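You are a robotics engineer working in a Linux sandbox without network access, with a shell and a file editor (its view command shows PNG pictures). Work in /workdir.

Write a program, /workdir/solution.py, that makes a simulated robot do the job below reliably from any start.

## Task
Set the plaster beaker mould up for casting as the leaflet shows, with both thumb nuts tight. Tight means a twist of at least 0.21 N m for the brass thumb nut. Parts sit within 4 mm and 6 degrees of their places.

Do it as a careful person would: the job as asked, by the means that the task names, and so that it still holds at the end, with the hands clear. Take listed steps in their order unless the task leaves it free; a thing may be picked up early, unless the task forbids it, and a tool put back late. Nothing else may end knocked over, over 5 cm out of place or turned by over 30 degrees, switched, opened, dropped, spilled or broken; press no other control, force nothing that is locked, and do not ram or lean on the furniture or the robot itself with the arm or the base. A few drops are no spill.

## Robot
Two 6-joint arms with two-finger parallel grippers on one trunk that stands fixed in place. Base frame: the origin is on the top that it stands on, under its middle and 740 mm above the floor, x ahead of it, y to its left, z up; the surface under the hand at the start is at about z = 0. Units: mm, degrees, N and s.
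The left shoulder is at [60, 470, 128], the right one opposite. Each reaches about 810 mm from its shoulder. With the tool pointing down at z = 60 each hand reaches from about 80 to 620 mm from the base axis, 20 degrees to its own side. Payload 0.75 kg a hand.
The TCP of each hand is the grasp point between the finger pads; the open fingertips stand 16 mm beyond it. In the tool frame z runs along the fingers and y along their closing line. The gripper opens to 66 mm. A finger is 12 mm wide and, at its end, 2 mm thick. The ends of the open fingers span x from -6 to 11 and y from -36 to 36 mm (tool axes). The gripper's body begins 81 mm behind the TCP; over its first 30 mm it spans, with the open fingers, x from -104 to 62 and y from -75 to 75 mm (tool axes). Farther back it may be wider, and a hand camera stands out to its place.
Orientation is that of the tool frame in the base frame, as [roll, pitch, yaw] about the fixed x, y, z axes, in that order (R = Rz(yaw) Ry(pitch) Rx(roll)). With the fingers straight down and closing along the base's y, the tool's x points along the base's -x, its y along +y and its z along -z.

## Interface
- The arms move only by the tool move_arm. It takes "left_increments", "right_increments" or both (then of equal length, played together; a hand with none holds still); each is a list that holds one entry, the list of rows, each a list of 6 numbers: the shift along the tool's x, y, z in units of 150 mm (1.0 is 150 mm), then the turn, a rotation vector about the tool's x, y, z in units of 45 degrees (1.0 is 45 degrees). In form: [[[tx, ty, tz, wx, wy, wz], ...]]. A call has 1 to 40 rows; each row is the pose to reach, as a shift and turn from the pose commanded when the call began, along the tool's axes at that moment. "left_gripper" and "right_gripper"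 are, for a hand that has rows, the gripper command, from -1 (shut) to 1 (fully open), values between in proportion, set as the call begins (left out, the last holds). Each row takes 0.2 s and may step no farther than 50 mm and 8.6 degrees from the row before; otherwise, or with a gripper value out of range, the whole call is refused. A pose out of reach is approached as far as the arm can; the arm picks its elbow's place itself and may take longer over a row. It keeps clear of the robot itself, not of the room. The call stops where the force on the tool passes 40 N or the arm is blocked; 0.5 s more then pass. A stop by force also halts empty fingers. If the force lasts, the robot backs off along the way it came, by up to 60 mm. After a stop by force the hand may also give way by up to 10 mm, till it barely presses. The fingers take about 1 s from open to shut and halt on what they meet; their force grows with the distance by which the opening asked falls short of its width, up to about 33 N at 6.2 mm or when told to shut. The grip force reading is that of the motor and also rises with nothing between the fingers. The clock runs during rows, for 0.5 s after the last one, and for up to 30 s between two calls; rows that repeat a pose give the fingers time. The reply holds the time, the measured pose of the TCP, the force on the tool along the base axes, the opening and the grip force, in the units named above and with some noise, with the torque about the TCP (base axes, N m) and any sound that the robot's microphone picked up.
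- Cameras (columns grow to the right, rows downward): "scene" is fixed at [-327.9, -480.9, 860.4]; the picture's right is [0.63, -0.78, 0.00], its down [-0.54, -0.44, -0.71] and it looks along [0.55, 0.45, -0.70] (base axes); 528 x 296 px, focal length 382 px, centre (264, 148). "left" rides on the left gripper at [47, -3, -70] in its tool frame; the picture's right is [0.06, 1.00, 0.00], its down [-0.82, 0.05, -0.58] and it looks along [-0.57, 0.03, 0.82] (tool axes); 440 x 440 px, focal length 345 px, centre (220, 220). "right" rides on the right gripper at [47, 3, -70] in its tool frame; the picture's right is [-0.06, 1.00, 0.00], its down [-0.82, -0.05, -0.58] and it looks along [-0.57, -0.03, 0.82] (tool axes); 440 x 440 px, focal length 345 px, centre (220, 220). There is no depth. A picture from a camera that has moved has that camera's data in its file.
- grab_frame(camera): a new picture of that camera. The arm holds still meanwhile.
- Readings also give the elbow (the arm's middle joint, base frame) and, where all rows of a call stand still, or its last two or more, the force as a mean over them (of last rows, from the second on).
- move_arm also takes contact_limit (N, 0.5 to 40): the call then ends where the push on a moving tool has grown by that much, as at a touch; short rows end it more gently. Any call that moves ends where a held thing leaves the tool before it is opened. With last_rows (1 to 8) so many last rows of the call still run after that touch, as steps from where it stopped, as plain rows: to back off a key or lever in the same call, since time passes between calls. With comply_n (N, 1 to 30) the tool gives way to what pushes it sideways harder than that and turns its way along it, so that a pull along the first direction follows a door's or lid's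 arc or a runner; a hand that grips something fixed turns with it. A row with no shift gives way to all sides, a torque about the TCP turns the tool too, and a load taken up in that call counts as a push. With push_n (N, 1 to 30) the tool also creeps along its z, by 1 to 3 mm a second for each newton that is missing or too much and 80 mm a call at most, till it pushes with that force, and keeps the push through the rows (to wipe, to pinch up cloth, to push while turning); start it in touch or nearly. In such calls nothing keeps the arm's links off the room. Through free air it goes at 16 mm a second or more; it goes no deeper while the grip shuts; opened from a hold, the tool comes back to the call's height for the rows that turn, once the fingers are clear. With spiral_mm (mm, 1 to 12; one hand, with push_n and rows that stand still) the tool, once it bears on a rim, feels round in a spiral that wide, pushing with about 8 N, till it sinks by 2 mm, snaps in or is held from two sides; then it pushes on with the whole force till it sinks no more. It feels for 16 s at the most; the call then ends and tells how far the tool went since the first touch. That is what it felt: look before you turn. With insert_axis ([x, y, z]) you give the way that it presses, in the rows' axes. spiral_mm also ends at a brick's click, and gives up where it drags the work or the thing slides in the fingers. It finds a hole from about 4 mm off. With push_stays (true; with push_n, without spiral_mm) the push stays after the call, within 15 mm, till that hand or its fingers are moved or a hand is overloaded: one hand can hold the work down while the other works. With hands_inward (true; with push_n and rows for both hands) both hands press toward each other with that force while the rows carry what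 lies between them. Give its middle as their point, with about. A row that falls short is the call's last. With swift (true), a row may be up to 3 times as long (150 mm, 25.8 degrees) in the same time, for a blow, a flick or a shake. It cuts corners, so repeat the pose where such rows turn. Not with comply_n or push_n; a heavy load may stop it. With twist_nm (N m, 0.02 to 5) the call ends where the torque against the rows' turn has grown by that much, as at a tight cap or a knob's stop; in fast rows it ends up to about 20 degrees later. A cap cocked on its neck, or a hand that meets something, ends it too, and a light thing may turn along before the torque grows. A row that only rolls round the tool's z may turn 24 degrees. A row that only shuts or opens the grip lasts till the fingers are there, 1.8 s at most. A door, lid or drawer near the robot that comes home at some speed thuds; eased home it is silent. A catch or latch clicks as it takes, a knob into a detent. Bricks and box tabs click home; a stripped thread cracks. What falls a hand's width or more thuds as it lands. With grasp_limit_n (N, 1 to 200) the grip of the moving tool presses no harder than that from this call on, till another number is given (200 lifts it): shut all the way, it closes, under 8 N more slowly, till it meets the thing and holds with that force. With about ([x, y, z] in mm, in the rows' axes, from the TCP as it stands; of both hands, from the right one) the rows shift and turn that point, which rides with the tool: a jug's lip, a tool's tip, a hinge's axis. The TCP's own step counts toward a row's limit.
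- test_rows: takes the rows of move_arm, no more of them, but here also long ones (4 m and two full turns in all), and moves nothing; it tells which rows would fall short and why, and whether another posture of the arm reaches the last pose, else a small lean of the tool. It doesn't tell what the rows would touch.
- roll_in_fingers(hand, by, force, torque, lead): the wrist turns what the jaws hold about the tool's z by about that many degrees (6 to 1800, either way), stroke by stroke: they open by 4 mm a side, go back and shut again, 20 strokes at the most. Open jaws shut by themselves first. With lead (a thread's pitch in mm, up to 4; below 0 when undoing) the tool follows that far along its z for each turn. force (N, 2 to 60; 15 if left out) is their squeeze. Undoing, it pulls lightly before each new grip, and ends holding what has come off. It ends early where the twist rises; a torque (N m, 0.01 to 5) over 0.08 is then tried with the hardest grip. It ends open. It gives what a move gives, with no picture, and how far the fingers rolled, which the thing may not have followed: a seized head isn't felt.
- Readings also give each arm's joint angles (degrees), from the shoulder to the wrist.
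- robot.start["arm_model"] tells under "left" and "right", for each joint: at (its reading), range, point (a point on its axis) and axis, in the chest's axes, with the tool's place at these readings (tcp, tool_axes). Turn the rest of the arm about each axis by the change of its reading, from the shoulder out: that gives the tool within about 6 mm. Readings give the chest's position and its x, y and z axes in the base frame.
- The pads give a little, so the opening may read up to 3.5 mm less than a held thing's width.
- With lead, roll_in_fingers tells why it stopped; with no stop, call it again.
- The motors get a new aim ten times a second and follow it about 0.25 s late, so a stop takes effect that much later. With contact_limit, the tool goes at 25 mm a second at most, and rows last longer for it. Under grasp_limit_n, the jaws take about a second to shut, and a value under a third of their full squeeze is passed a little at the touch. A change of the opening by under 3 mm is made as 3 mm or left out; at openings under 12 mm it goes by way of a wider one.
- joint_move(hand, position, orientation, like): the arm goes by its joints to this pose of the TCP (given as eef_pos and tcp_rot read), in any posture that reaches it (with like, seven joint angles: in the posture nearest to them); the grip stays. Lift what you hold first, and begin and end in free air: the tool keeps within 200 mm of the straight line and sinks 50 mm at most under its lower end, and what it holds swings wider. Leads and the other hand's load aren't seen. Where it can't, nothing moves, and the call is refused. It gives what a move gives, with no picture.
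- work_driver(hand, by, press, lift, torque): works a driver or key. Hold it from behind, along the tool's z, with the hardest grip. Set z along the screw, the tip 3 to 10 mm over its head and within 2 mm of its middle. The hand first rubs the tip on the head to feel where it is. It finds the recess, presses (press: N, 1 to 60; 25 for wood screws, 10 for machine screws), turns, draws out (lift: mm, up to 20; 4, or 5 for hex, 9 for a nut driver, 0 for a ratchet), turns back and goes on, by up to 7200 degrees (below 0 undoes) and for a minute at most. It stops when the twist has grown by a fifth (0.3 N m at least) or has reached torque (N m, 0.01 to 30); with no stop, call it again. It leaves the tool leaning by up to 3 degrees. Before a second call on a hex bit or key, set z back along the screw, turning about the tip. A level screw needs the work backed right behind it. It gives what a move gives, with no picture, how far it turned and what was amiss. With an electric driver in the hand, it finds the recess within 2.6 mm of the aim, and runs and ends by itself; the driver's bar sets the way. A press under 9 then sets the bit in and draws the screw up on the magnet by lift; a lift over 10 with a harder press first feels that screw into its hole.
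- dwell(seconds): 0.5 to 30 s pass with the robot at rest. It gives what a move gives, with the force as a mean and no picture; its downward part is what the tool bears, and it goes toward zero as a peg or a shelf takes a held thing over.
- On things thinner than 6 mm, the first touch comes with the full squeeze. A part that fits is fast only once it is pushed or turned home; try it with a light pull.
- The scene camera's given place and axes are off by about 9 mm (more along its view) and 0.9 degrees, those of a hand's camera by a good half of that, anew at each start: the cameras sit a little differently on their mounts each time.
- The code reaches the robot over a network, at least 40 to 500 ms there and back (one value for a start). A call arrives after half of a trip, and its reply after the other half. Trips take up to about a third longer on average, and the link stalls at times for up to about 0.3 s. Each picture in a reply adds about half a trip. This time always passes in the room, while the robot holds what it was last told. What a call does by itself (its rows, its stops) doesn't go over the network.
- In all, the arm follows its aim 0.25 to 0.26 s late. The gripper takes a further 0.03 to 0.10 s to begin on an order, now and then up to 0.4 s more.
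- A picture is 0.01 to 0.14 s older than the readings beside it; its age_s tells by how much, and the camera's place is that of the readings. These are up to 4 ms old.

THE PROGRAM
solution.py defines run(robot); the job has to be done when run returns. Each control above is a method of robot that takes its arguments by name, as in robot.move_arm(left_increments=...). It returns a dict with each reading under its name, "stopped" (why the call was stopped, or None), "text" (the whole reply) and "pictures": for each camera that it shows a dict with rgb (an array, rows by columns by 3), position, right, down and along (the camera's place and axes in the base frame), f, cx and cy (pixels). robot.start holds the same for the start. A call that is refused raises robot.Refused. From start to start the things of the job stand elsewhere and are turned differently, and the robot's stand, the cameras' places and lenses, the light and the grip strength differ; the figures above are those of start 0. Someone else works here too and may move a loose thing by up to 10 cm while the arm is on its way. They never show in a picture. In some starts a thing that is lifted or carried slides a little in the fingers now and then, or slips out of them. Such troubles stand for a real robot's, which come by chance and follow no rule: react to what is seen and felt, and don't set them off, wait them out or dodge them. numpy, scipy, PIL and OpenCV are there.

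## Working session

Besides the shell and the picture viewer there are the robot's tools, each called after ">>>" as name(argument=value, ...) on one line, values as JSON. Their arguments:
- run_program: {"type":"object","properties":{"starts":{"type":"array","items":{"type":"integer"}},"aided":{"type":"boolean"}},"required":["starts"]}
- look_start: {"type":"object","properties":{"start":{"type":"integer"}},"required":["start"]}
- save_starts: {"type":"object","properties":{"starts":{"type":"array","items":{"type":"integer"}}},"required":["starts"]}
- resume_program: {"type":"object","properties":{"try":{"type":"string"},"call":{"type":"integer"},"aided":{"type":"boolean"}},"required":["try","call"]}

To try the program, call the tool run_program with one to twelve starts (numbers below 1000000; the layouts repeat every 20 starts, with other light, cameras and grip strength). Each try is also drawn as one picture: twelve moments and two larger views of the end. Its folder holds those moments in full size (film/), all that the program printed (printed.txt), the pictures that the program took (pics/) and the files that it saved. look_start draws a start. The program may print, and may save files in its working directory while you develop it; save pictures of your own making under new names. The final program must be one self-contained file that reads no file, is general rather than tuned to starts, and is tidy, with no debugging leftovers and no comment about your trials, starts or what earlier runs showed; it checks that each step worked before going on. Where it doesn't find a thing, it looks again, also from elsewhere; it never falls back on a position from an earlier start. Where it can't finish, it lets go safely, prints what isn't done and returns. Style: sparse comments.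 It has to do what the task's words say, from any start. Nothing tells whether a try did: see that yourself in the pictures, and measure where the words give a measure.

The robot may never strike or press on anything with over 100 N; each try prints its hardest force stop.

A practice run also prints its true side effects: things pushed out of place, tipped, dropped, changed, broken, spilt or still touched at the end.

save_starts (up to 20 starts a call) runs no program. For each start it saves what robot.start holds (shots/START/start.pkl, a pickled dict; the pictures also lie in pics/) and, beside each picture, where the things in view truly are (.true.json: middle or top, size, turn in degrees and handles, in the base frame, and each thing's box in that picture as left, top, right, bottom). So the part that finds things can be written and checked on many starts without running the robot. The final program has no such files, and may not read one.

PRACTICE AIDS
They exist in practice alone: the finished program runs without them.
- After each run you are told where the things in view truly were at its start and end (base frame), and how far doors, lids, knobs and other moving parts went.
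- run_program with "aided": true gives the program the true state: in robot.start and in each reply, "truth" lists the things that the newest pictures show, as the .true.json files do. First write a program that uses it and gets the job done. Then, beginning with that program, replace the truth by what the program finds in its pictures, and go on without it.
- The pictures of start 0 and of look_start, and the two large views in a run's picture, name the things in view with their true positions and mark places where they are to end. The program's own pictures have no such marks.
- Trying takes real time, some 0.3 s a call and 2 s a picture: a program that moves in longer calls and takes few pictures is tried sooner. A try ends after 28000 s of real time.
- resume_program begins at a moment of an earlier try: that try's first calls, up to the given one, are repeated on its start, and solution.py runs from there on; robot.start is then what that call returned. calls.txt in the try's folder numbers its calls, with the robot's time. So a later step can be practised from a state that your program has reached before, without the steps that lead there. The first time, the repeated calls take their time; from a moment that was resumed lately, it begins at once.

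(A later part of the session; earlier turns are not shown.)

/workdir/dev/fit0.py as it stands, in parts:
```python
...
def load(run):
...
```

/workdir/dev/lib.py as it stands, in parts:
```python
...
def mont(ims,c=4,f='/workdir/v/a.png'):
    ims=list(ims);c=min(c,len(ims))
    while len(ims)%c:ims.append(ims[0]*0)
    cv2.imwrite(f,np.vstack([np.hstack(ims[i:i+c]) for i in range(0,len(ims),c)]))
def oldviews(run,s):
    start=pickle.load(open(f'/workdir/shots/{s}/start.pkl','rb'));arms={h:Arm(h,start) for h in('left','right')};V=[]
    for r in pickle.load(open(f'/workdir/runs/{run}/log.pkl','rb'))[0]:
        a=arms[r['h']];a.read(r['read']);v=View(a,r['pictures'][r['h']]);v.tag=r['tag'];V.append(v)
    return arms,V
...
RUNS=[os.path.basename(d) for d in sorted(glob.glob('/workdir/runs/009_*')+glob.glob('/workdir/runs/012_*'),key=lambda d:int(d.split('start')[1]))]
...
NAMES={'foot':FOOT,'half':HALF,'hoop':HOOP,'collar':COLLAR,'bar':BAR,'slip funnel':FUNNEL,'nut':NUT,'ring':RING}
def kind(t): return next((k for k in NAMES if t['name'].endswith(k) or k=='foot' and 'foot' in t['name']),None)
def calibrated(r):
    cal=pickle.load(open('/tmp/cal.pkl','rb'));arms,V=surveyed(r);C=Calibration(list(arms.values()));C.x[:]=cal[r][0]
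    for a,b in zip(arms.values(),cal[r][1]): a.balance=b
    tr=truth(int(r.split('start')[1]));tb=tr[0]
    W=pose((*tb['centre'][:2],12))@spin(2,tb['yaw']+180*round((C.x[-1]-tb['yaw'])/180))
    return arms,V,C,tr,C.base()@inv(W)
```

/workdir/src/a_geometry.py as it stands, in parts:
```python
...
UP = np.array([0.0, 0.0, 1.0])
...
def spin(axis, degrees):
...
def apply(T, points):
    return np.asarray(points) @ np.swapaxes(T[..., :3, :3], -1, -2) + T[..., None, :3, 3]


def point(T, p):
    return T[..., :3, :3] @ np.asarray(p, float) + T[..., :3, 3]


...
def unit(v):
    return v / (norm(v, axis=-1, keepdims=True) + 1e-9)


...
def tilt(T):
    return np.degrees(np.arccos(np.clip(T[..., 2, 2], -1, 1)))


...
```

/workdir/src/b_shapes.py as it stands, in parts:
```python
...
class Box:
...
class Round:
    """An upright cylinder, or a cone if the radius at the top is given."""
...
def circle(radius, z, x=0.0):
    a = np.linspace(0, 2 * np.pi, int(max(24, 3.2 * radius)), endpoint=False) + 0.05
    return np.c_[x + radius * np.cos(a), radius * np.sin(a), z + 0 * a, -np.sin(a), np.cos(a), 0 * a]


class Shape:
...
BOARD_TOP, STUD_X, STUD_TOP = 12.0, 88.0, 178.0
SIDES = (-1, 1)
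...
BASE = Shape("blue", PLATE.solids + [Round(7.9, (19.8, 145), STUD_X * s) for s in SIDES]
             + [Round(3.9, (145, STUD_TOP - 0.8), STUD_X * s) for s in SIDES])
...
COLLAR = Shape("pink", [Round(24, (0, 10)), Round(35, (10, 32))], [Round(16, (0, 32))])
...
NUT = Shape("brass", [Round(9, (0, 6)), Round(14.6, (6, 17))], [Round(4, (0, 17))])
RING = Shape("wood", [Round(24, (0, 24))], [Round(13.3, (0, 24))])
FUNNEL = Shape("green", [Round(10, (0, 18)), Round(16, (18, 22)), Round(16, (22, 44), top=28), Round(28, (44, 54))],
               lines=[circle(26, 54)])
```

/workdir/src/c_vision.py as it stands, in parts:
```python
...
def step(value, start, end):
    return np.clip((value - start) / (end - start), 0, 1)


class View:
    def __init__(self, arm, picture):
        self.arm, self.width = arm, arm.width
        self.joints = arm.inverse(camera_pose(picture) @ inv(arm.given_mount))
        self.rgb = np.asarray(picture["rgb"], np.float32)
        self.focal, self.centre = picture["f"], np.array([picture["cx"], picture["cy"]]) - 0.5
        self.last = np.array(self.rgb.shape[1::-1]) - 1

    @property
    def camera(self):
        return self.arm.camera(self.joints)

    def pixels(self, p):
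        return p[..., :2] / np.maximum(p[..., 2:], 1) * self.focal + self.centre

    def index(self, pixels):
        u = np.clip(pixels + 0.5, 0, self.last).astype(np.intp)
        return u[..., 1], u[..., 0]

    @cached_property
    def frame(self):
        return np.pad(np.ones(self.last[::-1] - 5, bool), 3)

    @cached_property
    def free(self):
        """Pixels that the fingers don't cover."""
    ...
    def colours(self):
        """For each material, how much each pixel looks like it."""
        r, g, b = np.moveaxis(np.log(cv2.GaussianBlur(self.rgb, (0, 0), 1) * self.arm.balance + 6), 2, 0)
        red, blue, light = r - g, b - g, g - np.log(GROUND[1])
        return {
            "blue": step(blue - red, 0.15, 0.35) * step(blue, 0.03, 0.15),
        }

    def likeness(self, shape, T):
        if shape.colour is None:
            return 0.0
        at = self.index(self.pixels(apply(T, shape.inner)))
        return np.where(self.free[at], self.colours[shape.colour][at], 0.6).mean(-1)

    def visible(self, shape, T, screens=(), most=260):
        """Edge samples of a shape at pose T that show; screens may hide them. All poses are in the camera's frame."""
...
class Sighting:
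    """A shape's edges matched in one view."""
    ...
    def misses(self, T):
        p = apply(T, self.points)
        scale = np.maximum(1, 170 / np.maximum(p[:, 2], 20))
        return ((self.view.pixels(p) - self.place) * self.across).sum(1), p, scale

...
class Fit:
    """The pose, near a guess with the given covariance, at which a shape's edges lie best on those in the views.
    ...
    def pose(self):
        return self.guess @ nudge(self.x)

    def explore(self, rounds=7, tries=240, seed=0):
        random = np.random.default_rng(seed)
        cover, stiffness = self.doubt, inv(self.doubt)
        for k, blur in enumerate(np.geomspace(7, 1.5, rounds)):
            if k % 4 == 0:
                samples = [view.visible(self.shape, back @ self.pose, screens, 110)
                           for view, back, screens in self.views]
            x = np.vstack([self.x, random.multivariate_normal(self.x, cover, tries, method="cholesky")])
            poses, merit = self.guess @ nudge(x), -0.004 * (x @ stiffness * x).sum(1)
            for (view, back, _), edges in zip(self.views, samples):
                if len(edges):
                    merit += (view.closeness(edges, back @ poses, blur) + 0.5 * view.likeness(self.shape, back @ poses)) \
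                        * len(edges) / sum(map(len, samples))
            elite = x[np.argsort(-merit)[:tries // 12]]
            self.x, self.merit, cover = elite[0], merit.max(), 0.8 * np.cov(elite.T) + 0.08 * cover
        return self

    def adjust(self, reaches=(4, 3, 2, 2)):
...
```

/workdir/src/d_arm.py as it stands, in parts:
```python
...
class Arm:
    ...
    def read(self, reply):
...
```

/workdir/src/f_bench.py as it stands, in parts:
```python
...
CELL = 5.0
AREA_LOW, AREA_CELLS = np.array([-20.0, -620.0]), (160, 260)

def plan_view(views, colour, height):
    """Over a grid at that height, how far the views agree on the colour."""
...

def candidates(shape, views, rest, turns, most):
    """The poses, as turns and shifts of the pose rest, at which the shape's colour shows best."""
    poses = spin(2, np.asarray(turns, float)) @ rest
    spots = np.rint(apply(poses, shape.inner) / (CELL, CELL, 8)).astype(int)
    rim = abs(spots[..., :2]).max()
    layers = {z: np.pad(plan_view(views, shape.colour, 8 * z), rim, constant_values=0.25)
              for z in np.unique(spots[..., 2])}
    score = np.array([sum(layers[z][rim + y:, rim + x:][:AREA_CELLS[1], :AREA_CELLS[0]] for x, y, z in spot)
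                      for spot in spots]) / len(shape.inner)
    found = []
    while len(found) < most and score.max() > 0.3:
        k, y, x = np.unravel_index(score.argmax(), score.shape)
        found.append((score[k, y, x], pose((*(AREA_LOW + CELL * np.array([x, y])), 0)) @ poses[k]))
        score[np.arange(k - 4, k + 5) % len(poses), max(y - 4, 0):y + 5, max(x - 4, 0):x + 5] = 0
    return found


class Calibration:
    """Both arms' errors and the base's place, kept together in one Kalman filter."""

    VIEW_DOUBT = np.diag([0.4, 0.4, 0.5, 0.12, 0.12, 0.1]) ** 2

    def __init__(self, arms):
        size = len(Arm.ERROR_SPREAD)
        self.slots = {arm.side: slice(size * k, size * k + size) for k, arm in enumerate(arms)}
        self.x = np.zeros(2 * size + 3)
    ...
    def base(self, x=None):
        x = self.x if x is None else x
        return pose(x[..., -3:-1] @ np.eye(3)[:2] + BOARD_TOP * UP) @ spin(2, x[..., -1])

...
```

View /workdir/v/a.png

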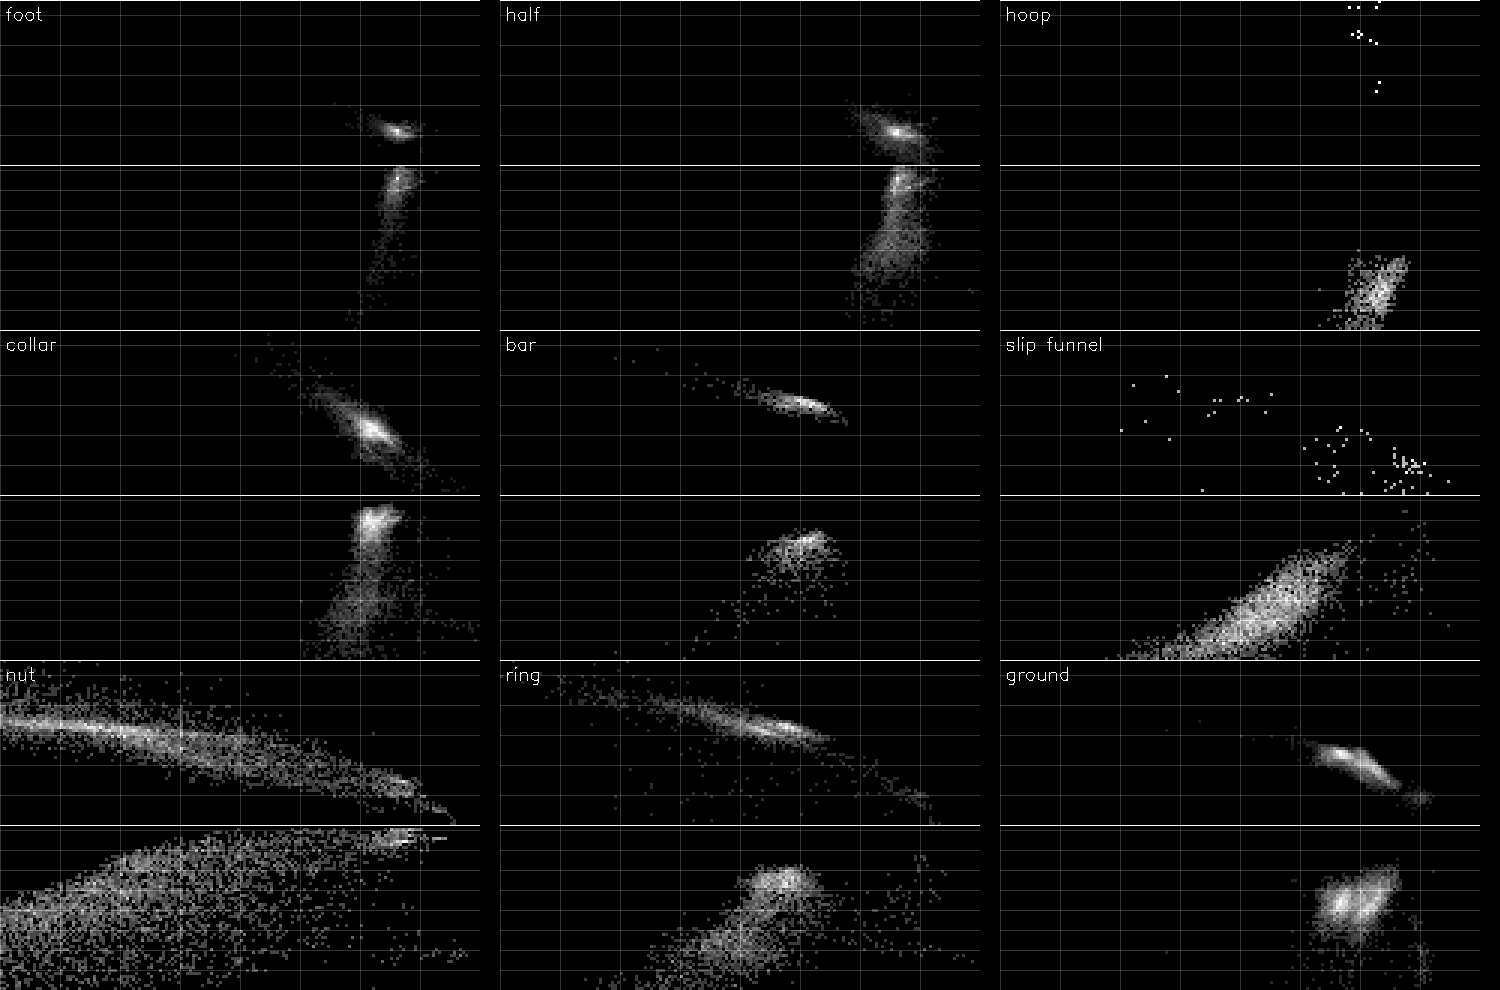

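```bash
cd /workdir && python3 - <<'EOF'
s=open('src/c_vision.py').read()
s=s.replace('''            "blue": step(blue - red, 0.15, 0.35) * step(blue, 0.03, 0.15),
''','''            "blue": step(blue - red, 0.15, 0.35) * step(blue, 0.03, 0.15),
            "white": step(abs(red + 0.04), 0.12, 0.08) * step(abs(blue + 0.08), 0.2, 0.12) * step(light, -1.2, 0.45),
            "pink": step(abs(red - 0.15), 0.11, 0.07) * step(red + 0.55 * blue, -0.01, 0.02) * step(light, -0.6, 0.45),
            "wood": step(abs(red - 0.26), 0.115, 0.08) * step(abs(blue + 0.52), 0.28, 0.2),
            "brass": step(abs(red - 0.2), 0.35, 0.22) * step(blue - 0.5 * light, -0.62, -0.82),
            "red": step(red, 0.4, 0.6) * step(red + blue, 0.3, 0.48),
            "green": step(red, -0.2, -0.4) * step(blue, -0.1, -0.25),
''')
open('src/c_vision.py','w').write(s)
EOF
cat >> dev/lib.py <<'EOF'
def crop(v,items,c,R,n=260,text='',show=True):
    p=point(inv(v.camera),c);u=v.pixels(p);z=n/(2*R*v.focal/p[2]);M=np.array([[-z,0,n/2+z*u[0]],[0,-z,n/2+z*u[1]]])
    o=cv2.warpAffine(np.ascontiguousarray(v.rgb[...,::-1].astype(np.uint8)),M,(n,n),flags=cv2.INTER_CUBIC)
    for sh,T in items if show else ():
        T=inv(v.camera)@T;s=Sighting(v,sh,T,2)
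        if not s.count: continue
        m,p,sc=s.misses(T)
        for u,g in zip(v.pixels(p),(abs(m)<sc)&(s.weight>.3)): cv2.circle(o,tuple(np.round(M@np.r_[u,1]*8).astype(int)),6,(0,255,0) if g else (0,0,255),-1,cv2.LINE_AA,3)
    cv2.putText(o,text,(3,14),0,0.45,(0,255,255),1);return o
EOF
cat > /tmp/a.py <<'EOF'
exec(open('/workdir/dev/lib.py').read())
cal=pickle.load(open('/tmp/cal.pkl','rb'))['009_start0']
arms,V=oldviews('005_start0',0);C=Calibration(list(arms.values()));C.x[:]=cal[0];G=C.base()@inv(pose((325,25,12))@spin(2,90));I=[]
for sh,c,R in ((FUNNEL,(443,-2,12),42),(NUT,(272,-133,12),22),(NUT,(354,-227,12),22)):
    T=G@pose(c);m=point(T,sh.middle)
    vs=[v for v in V if len(v.visible(sh,inv(v.camera)@T))>(100 if sh is FUNNEL else 50) and norm(v.camera[:3,3]-m)<330]
    vs.sort(key=lambda v:unit(v.camera[:3,3]-m)[2]+norm(v.camera[:3,3]-m)/600)
    f=Fit(sh,vs,T,[3,3,2,.01,.01,.01]).explore().adjust();print(len(vs),f.x,f.support)
    I+=[crop(v,[(sh,f.pose)],m,R,310,show=i%2) for i,v in enumerate(vs[:5])]
mont(I,5)
EOF
python3 /tmp/a.py
```

```text
8 [ 0.13  0.15 -0.02  0.    0.   -0.  ] 0.7080897375741195
4 [-0.27 -0.6   0.44 -0.    0.   -0.  ] 0.8695566508238236
6 [ 0.65 -1.05  1.46  0.    0.    0.  ] 0.8022682323631216
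```

View /workdir/v/a.png

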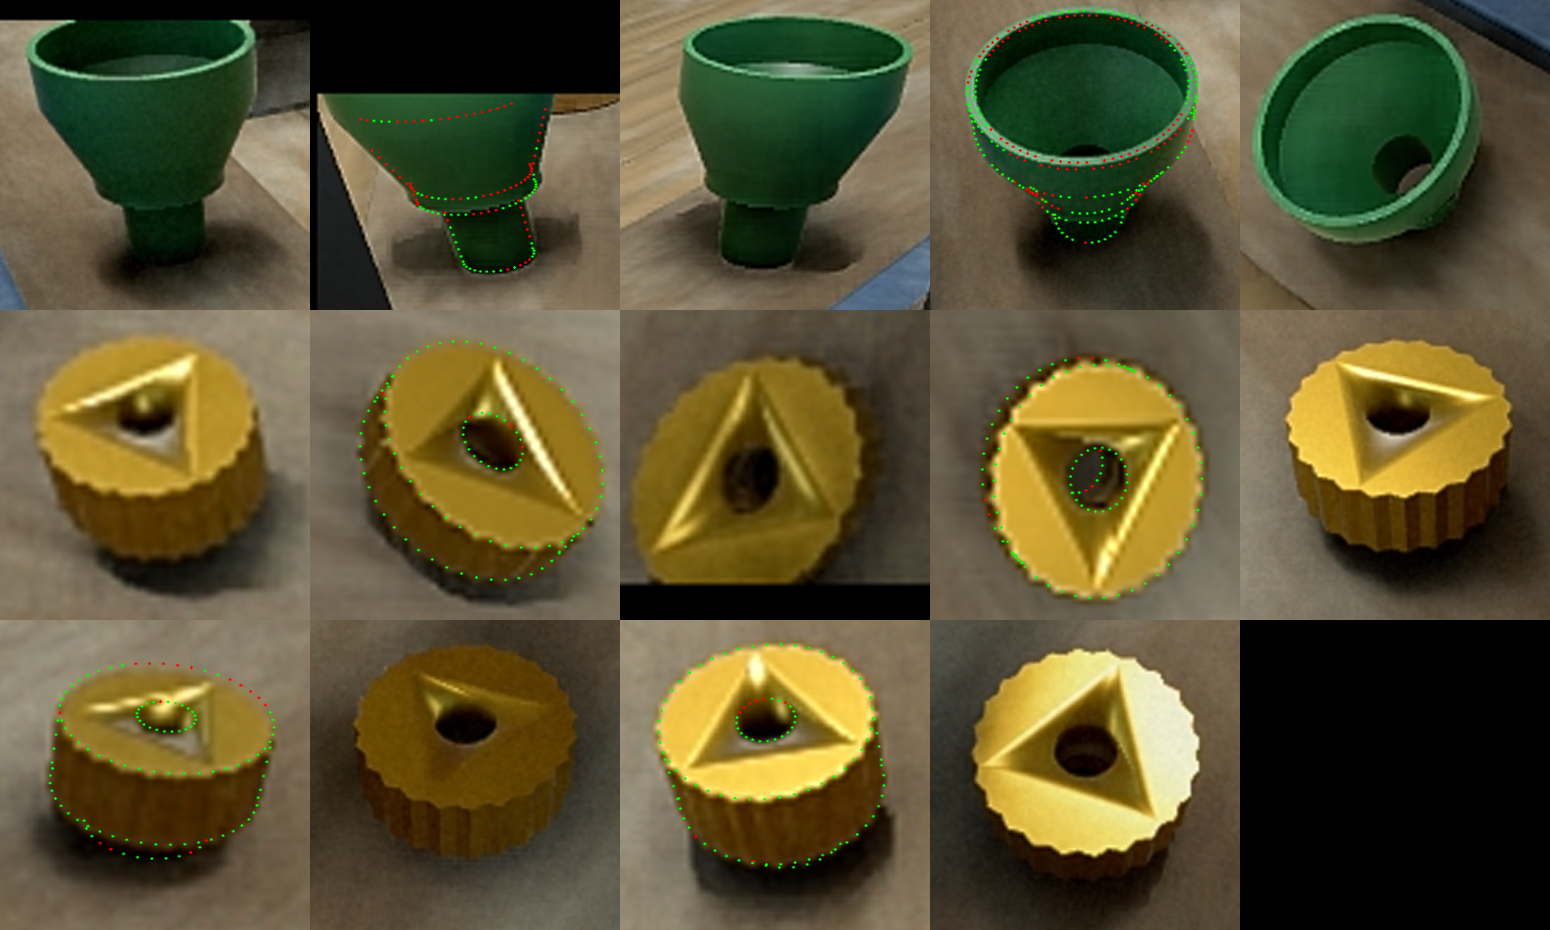

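```bash
cd /workdir && cat >> dev/lib.py <<'EOF'
def dims(make,d,groups,doubt=(1,1,1,.3,.3,.01),steps=(1,.5,.25)):
    d=np.array(d,float)
    def score(d):
        sh=make(*d);t=0
        for v,T in groups:
            f=Fit(sh,[v],T,doubt).adjust((4,2));P=inv(v.camera)@f.pose;s=Sighting(v,sh,P,3);m,_,sc=s.misses(P);t+=(s.weight/(1+(m/sc/.7)**2)).sum()/(s.count+1)
        return t/len(groups)
    b=b0=score(d)
    for st in steps:
        for i in list(range(len(d)))*2:
            for sg in (-1,1):
                e=d.copy();e[i]+=sg*st;c=score(e)
                if c>b+1e-4: b,d=c,e;break
    print(d,round(b0,3),round(b,3));return d
EOF
cat > /tmp/a.py <<'EOF'
exec(open('/workdir/dev/lib.py').read())
cal=pickle.load(open('/tmp/cal.pkl','rb'))['009_start0']
arms,V=oldviews('005_start0',0);C=Calibration(list(arms.values()));C.x[:]=cal[0];G=C.base()@inv(pose((325,25,12))@spin(2,90))
def grp(sh,c):
    T=G@pose(c);m=point(T,sh.middle)
    vs=[v for v in V if len(v.visible(sh,inv(v.camera)@T))>(50 if sh is NUT else 100) and norm(v.camera[:3,3]-m)<300]
    f=Fit(sh,vs,T,[3,3,1,.01,.01,.01]).explore().adjust();print(len(vs),f.x);return [(v,f.pose) for v in vs]
dims(lambda a,b,c,d,e,f,g:Shape("green",[Round(a,(0,20)),Round(b,(20,c)),Round(d,(c,e),top=f),Round(f,(e,54))],lines=[circle(g,54)]),[10,16,23,15,44,28,25.5],grp(FUNNEL,(443,-2,12)))
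dims(lambda a,b,c:Shape("brass",[Round(9,(0,a)),Round(b,(a,17))],[Round(c,(0,17))]),[6,14.6,4],grp(NUT,(272,-133,12))+grp(NUT,(354,-227,12)))
dims(lambda a,b,c,d:Shape("pink",[Round(d,(0,a)),Round(b,(a,32))],[Round(c,(0,32))]),[10,35,16,24],grp(COLLAR,(382,199,12)))
EOF
python3 /tmp/a.py
```

```text
4 [ 0.16  0.25  0.69 -0.   -0.   -0.  ]
[11.   14.   24.25 15.5  41.25 28.25 26.  ] 0.653 0.784Traceback (most recent call last):
  File "/tmp/a.py", line 9, in <module>
    dims(lambda a,b,c:Shape("brass",[Round(9,(0,a)),Round(b,(a,17))],[Round(c,(0,17))]),[6,14.6,4],grp(NUT,(272,-133,12))+grp(NUT,(354,-227,12)))
                                                                                                   ~~~^^^^^^^^^^^^^^^^^^^
  File "/tmp/a.py", line 7, in grp
    f=Fit(sh,vs,T,[3,3,1,.01,.01,.01]).explore().adjust();print(len(vs),f.x);return [(v,f.pose) for v in vs]
  File "/workdir/src/c_vision.py", line 204, in adjust
    H, g = map(sum, zip(*[sighting.equations(back @ self.pose) for sighting, back in seen]))
    ^^^^
ValueError: not enough values to unpack (expected 2, got 0)
```

```bash
cd /workdir && python3 - <<'EOF'
s=open('src/b_shapes.py').read()
a=s.index('FUNNEL = ')
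s=s[:a]+'''FUNNEL = Shape("green", [Round(11, (0, 20)), Round(15.5, (20, 24)), Round(15.5, (24, 42), top=28), Round(28, (42, 54))],
               lines=[circle(26, 54)])
LEAFLET = Shape("white", [Box((0, 3), 210, (0, 297))])


class Thing:
    def __init__(self, shape, where):
        self.shape, self.pose = shape, where

    @property
    def middle(self):
        return point(self.pose, self.shape.middle)

    def distance(self, p):
        return self.shape.distance(apply(inv(self.pose), p))


'''
open('src/b_shapes.py','w').write(s)
s=open('src/f_bench.py').read()
s=s.replace("def candidates(shape, views, rest, turns, most):","def candidates(shape, views, rest, turns, most, others=()):")
s=s.replace('''    layers = {z: np.pad(plan_view(views, shape.colour, 8 * z), rim''','''    vacant = np.ones(AREA_CELLS[::-1], np.float32)
    for other in others:
        outline = (apply(other.pose, other.shape.inner)[:, :2] - AREA_LOW) / CELL
        cv2.fillConvexPoly(vacant, cv2.convexHull(np.int32(outline.round())), 0)
    layers = {z: np.pad(vacant * plan_view(views, shape.colour, 8 * z), rim''')
s=s.replace('''class Calibration''','''def best_views(shape, views, T, screens, most=3):
    def worth(view):
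        near = norm(view.camera[:3, 3] - T[:3, 3])
        shown = view.free[view.index(view.pixels(apply(inv(view.camera) @ T, shape.inner)))].mean()
        return shown > 0.2 and shown * len(Fit(shape, [view], T, np.ones(6), screens).samples(2000)[0]) / near

    ranked = sorted(((worth(view), k) for k, view in enumerate(views)), reverse=True)[:most]
    return [views[k] for value, k in ranked if value > 0.3 * ranked[0][0]]


def search(shape, views, others, rests, turns, doubt, most=6):
    """The best fit of a shape that lies somewhere in the views, apart from the other things."""
    fits = []
    for rest in rests:
        found = candidates(shape, views, rest, turns, most, others)
        for score, T in found:
            chosen = score > 0.7 * found[0][0] and best_views(shape, views, T, others)
            if chosen:
                fits += [Fit(shape, chosen, T, doubt, others).explore(seed=seed).adjust() for seed in range(2)]
    return max(fits, key=lambda fit: fit.quality, default=None)


class Calibration''')
open('src/f_bench.py','w').write(s)
s=open('src/c_vision.py').read()
s=s.replace('''                samples = [view.visible(self.shape, back @ self.pose, screens, 110)
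                           for view, back, screens in self.views]
''','''                samples = self.samples(110)
''').replace('''    def explore(''','''    @property
    def quality(self):
        alike = np.mean([view.likeness(self.shape, back @ self.pose) for view, back, _ in self.views])
        return self.support * min(1, 0.4 + alike)

    def samples(self, most):
        return [view.visible(self.shape, back @ self.pose, screens, most) for view, back, screens in self.views]

    def explore(''')
open('src/c_vision.py','w').write(s)
EOF
cat > dev/find.py <<'EOF'
exec(open('/workdir/dev/lib.py').read())
I=[]
for r in RUNS:
    arms,V,C,tr,G=calibrated(r);things=[Thing(BASE,C.base())];t0=time.time();o=[]
    f=search(LEAFLET,V,things,[spin(1,27)],range(-20,21,2),[20,20,.5,.3,.5,3],3);things.append(Thing(LEAFLET,f.pose))
    t=[t for t in tr if 'leaflet' in t['name']][0];o.append('leaf %d %s'%(100*f.quality,((inv(G)@f.pose)[:3,3]-t['centre']+(96,0,133)).round()))
    for k,turns in (('foot',180),('half',360),('half',360),('collar',1),('bar',180),('hoop',180),('slip funnel',1),('ring',1),('nut',1),('nut',1),('nut',1),('half',360)):
        sh=NAMES[k];f=search(sh,V,things,[pose(BOARD_TOP*UP)],np.arange(0,turns,5),[5,5,4,6,6,5] if k!='nut' else [5,5,4,20,20,1])
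        if len(o)>10: o.append('| %d'%(100*f.quality if f else 0));continue
        if not f: o.append(k+' none');continue
        th=Thing(sh,f.pose);m=point(inv(G),th.middle);t=min((t for t in tr if kind(t)==k),key=lambda t:norm(t['centre']-m));e=norm(t['centre']-m)
        if f.quality>.4: things.append(th)
        o.append('%s %d e%.0f t%.0f'%(k[:3],100*f.quality,e,tilt(f.pose)-t['tilt']))
        if k!='ring' and (e>7 or f.quality<.55 or abs(tilt(f.pose)-t['tilt'])>8): I+=[crop(v[0],[(sh,f.pose)],th.middle,sh.size*.6,200,r[9:]+k) for v in f.views[:2]]
    print(r[9:],', '.join(o),round(time.time()-t0))
if I: mont(I[:40],8)
EOF
python3 dev/find.py
```

```text
0 leaf 85 [2. 1. 2.], foo 85 e1 t1, half none, half none, col 95 e2 t0, bar 92 e2 t1, hoo 85 e3 t-1, sli 78 e2 t1, rin 92 e2 t1, nut 91 e2 t8, nut 87 e0 t4, | 0, | 0 6
1 leaf 84 [1. 0. 5.], foo 82 e1 t1, hal 37 e394 t1, hal 37 e394 t1, col 90 e2 t1, bar 91 e2 t1, hoo 78 e2 t0, sli 68 e2 t2, rin 87 e1 t2, nut 93 e1 t2, nut 86 e1 t7, | 0, | 37 6
2 leaf 82 [-1.  2.  5.], foo 80 e2 t0, hal 58 e355 t1, hal 4 e552 t3, col 14 e533 t20, bar 88 e1 t-0, hoo 92 e4 t0, sli 71 e2 t1, rin 91 e3 t1, nut 90 e1 t1, nut 86 e2 t3, | 0, | 4 7
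3 leaf 95 [-3.  4.  8.], foo 82 e2 t2, half none, half none, col 95 e3 t0, bar 87 e1 t1, hoo 97 e2 t0, sli 80 e1 t3, ring none, nut 92 e2 t1, nut 88 e2 t4, | 0, | 0 6
5 leaf 84 [ 1. -1.  2.], foo 79 e3 t1, half none, half none, col 85 e2 t1, bar 88 e2 t-2, hoo 86 e3 t-0, sli 66 e3 t1, rin 31 e545 t4, nut 92 e2 t2, nut 85 e2 t2, | 0, | 0 6
6 leaf 89 [-0. -1.  5.], foo 88 e1 t1, half none, half none, col 74 e1 t1, bar 94 e2 t-0, hoo 90 e1 t1, sli 72 e2 t1, rin 92 e3 t1, nut 87 e2 t5, nut 81 e2 t5, | 0, | 0 6
7 leaf 92 [3. 9. 3.], foo 86 e1 t1, half none, half none, col 95 e2 t1, bar 87 e2 t1, hoo 93 e2 t0, sli 85 e2 t0, rin 92 e2 t1, nut 91 e1 t3, nut 87 e3 t0, | 0, | 0 6
8 leaf 85 [ 0. -2.  4.], foo 79 e2 t1, half none, half none, col 88 e3 t1, bar 93 e2 t1, hoo 89 e3 t1, sli 68 e4 t2, rin 86 e3 t2, nut 88 e2 t3, nut 70 e4 t-2, | 0, | 0 6
9 leaf 85 [-0.  1.  4.], foo 86 e2 t0, half none, half none, col 92 e3 t0, bar 93 e2 t2, hoo 87 e2 t0, sli 72 e1 t1, rin 35 e501 t3, nut 92 e3 t1, nut 87 e1 t0, | 0, | 0 6
10 leaf 89 [-1.  0.  5.], foo 84 e1 t1, half none, half none, col 93 e2 t0, bar 95 e1 t-0, hoo 93 e2 t0, sli 75 e2 t1, rin 93 e2 t1, nut 87 e1 t1, nut 86 e1 t4, | 0, | 0 7
11 leaf 88 [ 2. -0.  3.], foo 78 e2 t0, half none, half none, col 83 e3 t0, bar 93 e2 t0, hoo 88 e3 t-0, sli 75 e2 t3, rin 95 e2 t2, nut 88 e2 t1, nut 87 e2 t4, | 0, | 0 6
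```

View /workdir/v/a.png

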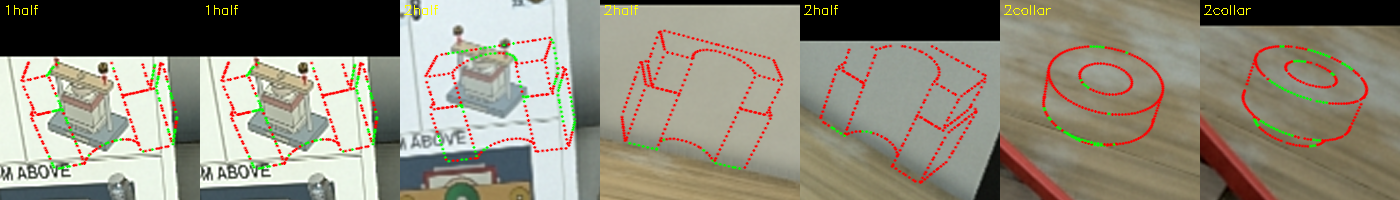

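```bash
cd /workdir && sed -i 's/(160, 260)/(130, 250)/' src/f_bench.py && python3 dev/find.py
```

```text
0 leaf 85 [2. 1. 2.], foo 86 e2 t1, hal 94 e2 t0, hal 93 e1 t-0, col 95 e2 t0, bar 92 e2 t1, hoo 85 e3 t-1, sli 78 e2 t1, rin 92 e2 t1, nut 91 e2 t8, nut 87 e0 t4, | 0, | 38 9
1 leaf 84 [1. 0. 5.], foo 82 e1 t1, hal 91 e2 t1, hal 87 e3 t0, col 90 e2 t1, bar 91 e2 t1, hoo 78 e2 t0, sli 68 e2 t2, rin 87 e1 t2, nut 93 e1 t2, nut 86 e1 t7, | 0, | 32 9
2 leaf 32 [-21.  96.   6.], foo 85 e3 t2, hal 87 e3 t0, hal 83 e1 t0, col 70 e2 t0, bar 88 e1 t-0, hoo 92 e4 t0, sli 71 e2 t1, rin 91 e3 t1, nut 90 e1 t1, nut 86 e2 t3, | 0, | 41 10
3 leaf 96 [0. 1. 1.], foo 82 e2 t2, hal 94 e1 t-0, hal 93 e1 t0, col 95 e3 t0, bar 87 e1 t1, hoo 97 e2 t0, sli 80 e1 t3, ring none, nut 92 e2 t1, nut 88 e2 t4, | 0, | 44 9
5 leaf 80 [9. 4. 2.], foo 79 e3 t1, hal 85 e3 t1, hal 82 e2 t0, col 85 e2 t1, bar 88 e2 t-2, hoo 86 e3 t-0, sli 66 e3 t1, rin 31 e545 t4, nut 92 e2 t2, nut 85 e2 t2, | 0, | 27 10
6 leaf 89 [ 1. -1.  2.], foo 88 e1 t1, hal 85 e2 t0, hal 85 e1 t1, col 74 e1 t1, bar 94 e2 t-0, hoo 90 e1 t1, sli 72 e2 t1, rin 92 e3 t1, nut 87 e2 t5, nut 81 e2 t5, | 0, | 42 10
7 leaf 92 [3. 9. 3.], foo 87 e2 t1, hal 92 e2 t-0, hal 92 e2 t0, col 95 e2 t1, bar 87 e2 t1, hoo 93 e2 t0, sli 85 e2 t0, rin 92 e2 t1, nut 91 e1 t3, nut 87 e3 t0, | 0, | 35 10
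8 leaf 85 [ 2. -2.  1.], foo 79 e2 t1, hal 88 e2 t1, hal 85 e1 t0, col 88 e3 t1, bar 93 e2 t1, hoo 89 e3 t1, sli 68 e4 t2, rin 86 e3 t2, nut 88 e2 t3, nut 70 e4 t-2, | 0, | 35 9
9 leaf 85 [-0.  1.  4.], foo 86 e2 t0, hal 92 e2 t0, hal 92 e1 t1, col 92 e3 t0, bar 93 e2 t2, hoo 87 e2 t0, sli 72 e1 t1, rin 35 e501 t3, nut 92 e3 t1, nut 87 e1 t0, | 0, | 45 9
10 leaf 88 [-2.  0.  7.], foo 84 e1 t1, hal 92 e1 t0, hal 90 e2 t0, col 93 e2 t0, bar 95 e1 t-0, hoo 93 e2 t0, sli 75 e2 t1, rin 93 e2 t1, nut 87 e1 t1, nut 86 e1 t4, | 0, | 35 10
11 leaf 88 [ 2. -0.  3.], foo 78 e2 t0, hal 91 e3 t1, hal 62 e2 t-5, col 93 e3 t1, bar 93 e2 t0, hoo 88 e3 t-0, sli 75 e2 t3, rin 95 e2 t2, nut 88 e2 t1, nut 87 e2 t4, | 0, | 40 10
```

```bash
cd /workdir && python3 - <<'EOF'
s=open('src/c_vision.py').read()
s=s.replace('''            "red": step''','''            "board": step(abs(red - 0.1), 0.1, 0.06) * step(red + 0.62 * blue, -0.03, -0.005),
            "red": step''')
open('src/c_vision.py','w').write(s)
s=open('src/b_shapes.py').read()
s=s.replace('''(0, 297))])
''','''(0, 297))])
LEAFLET.inner = LEAFLET.inner * (1, 1, 0.45)
BOARD = Shape("board", [Box(160, 370, (0, BOARD_TOP))])
''')
open('src/b_shapes.py','w').write(s)
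EOF
cat > /tmp/a.py <<'EOF'
exec(open('/workdir/dev/lib.py').read())
I=[]
for r in RUNS:
    arms,V,C,tr,G=calibrated(r);things=[Thing(BASE,C.base())];t0=time.time()
    f=search(LEAFLET,V,things,[spin(1,27)],range(-20,21,2),[20,20,.5,.3,.5,3],4)
    t=[t for t in tr if 'leaflet' in t['name']][0];o='leaf %d %s'%(100*f.quality,((inv(G)@f.pose)[:3,3]-t['centre']+(96,0,133)).round())
    I.append(cv2.resize(np.uint8(plan_view(V,'board',12)*255),None,fx=2,fy=1.5))
    t=[t for t in tr if 'board' in t['name']][0]
    sc,T=candidates(BOARD,V,np.eye(4),range(-10,11,2),1)[0]
    f=max((Fit(BOARD,V,T,[20,20,.3,.05,.05,2],things).explore(seed=k).adjust() for k in range(2)),key=lambda f:f.support)
    L=[]
    for s in SIDES:
        p=apply(C.base(),[(x,69.8*s,z) for x in range(-40,41,8) for z in (8,12)]);n=C.base()[:3,1]*s;w=[];b=[]
        for v in V:
            at=v.index(v.pixels(apply(inv(v.camera),p)));d=v.camera[:3,3]-p;size=d@n/(d*d).sum(1)*v.focal*20
            w+=[v.free[at]*np.maximum(size-5,0)];b+=[v.colours['blue'][at]]
        L+=[np.sum(w)/22,np.sum(np.multiply(w,b))/(np.sum(w)+1e-9)]
    print(r[9:],o,round(float(sc),2),(inv(G)@T)[:2,3]-t['centre'][:2],(inv(G)@f.pose)[:2,3]-t['centre'][:2],round(f.support,2),'label',np.array(L),round((C.x[-1]-tr[0]['yaw'])/180)%2,round(time.time()-t0))
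mont(I,6)
EOF
python3 /tmp/a.py
```

```text
0 leaf 89 [1. 1. 3.] 0.4 [ 54.63 -89.59] [ 13.8  -68.97] 0.26 label [0.   0.   0.04 0.  ] 1 3
1 leaf 53 [ 2. -3.  8.] 0.46 [ 138.63 -433.51] [ 121.57 -436.22] 0.22 label [8.02 1.   9.24 0.  ] 1 2
2 leaf 93 [-0.  1.  4.] 0.43 [  84.11 -363.  ] [   5.28 -390.42] 0.24 label [0.   0.   1.75 0.99] 0 2
3 leaf 94 [-2.  3.  5.] 0.46 [ -8.55 -95.83] [  0.53 -77.32] 0.49 label [ 4.75  1.   10.51  0.  ] 1 2
5 leaf 92 [ 1. -0.  4.] 0.37 [ 22.63 -96.07] [ -0.52 -72.08] 0.34 label [10.09  0.    3.04  0.97] 0 2
6 leaf 89 [-1. -1.  5.] 0.32 [ 56.3  -86.07] [  27.61 -142.34] 0.21 label [0. 0. 0. 0.] 1 2
7 leaf 90 [3. 0. 3.] 0.49 [ 140.05 -437.29] [ 165.49 -423.98] 0.19 label [ 4.82  0.   11.44  1.  ] 0 2
8 leaf 89 [ 1. -2.  3.] 0.41 [ 65.06 -79.31] [ -0.86 -72.41] 0.43 label [0.   0.   2.53 0.  ] 1 2
9 leaf 92 [ 1. -1.  2.] 0.47 [  91.17 -284.32] [  78.66 -304.71] 0.23 label [0.   0.   3.76 0.  ] 1 2
10 leaf 87 [-0. -0.  4.] 0.42 [  52.31 -129.14] [  19.66 -117.37] 0.21 label [0.   0.   1.47 1.  ] 0 3
11 leaf 88 [ 2. -1.  3.] 0.44 [  -9.16 -164.3 ] [  -0.81 -159.42] 0.43 label [3.9  0.99 8.23 0.  ] 1 2
```

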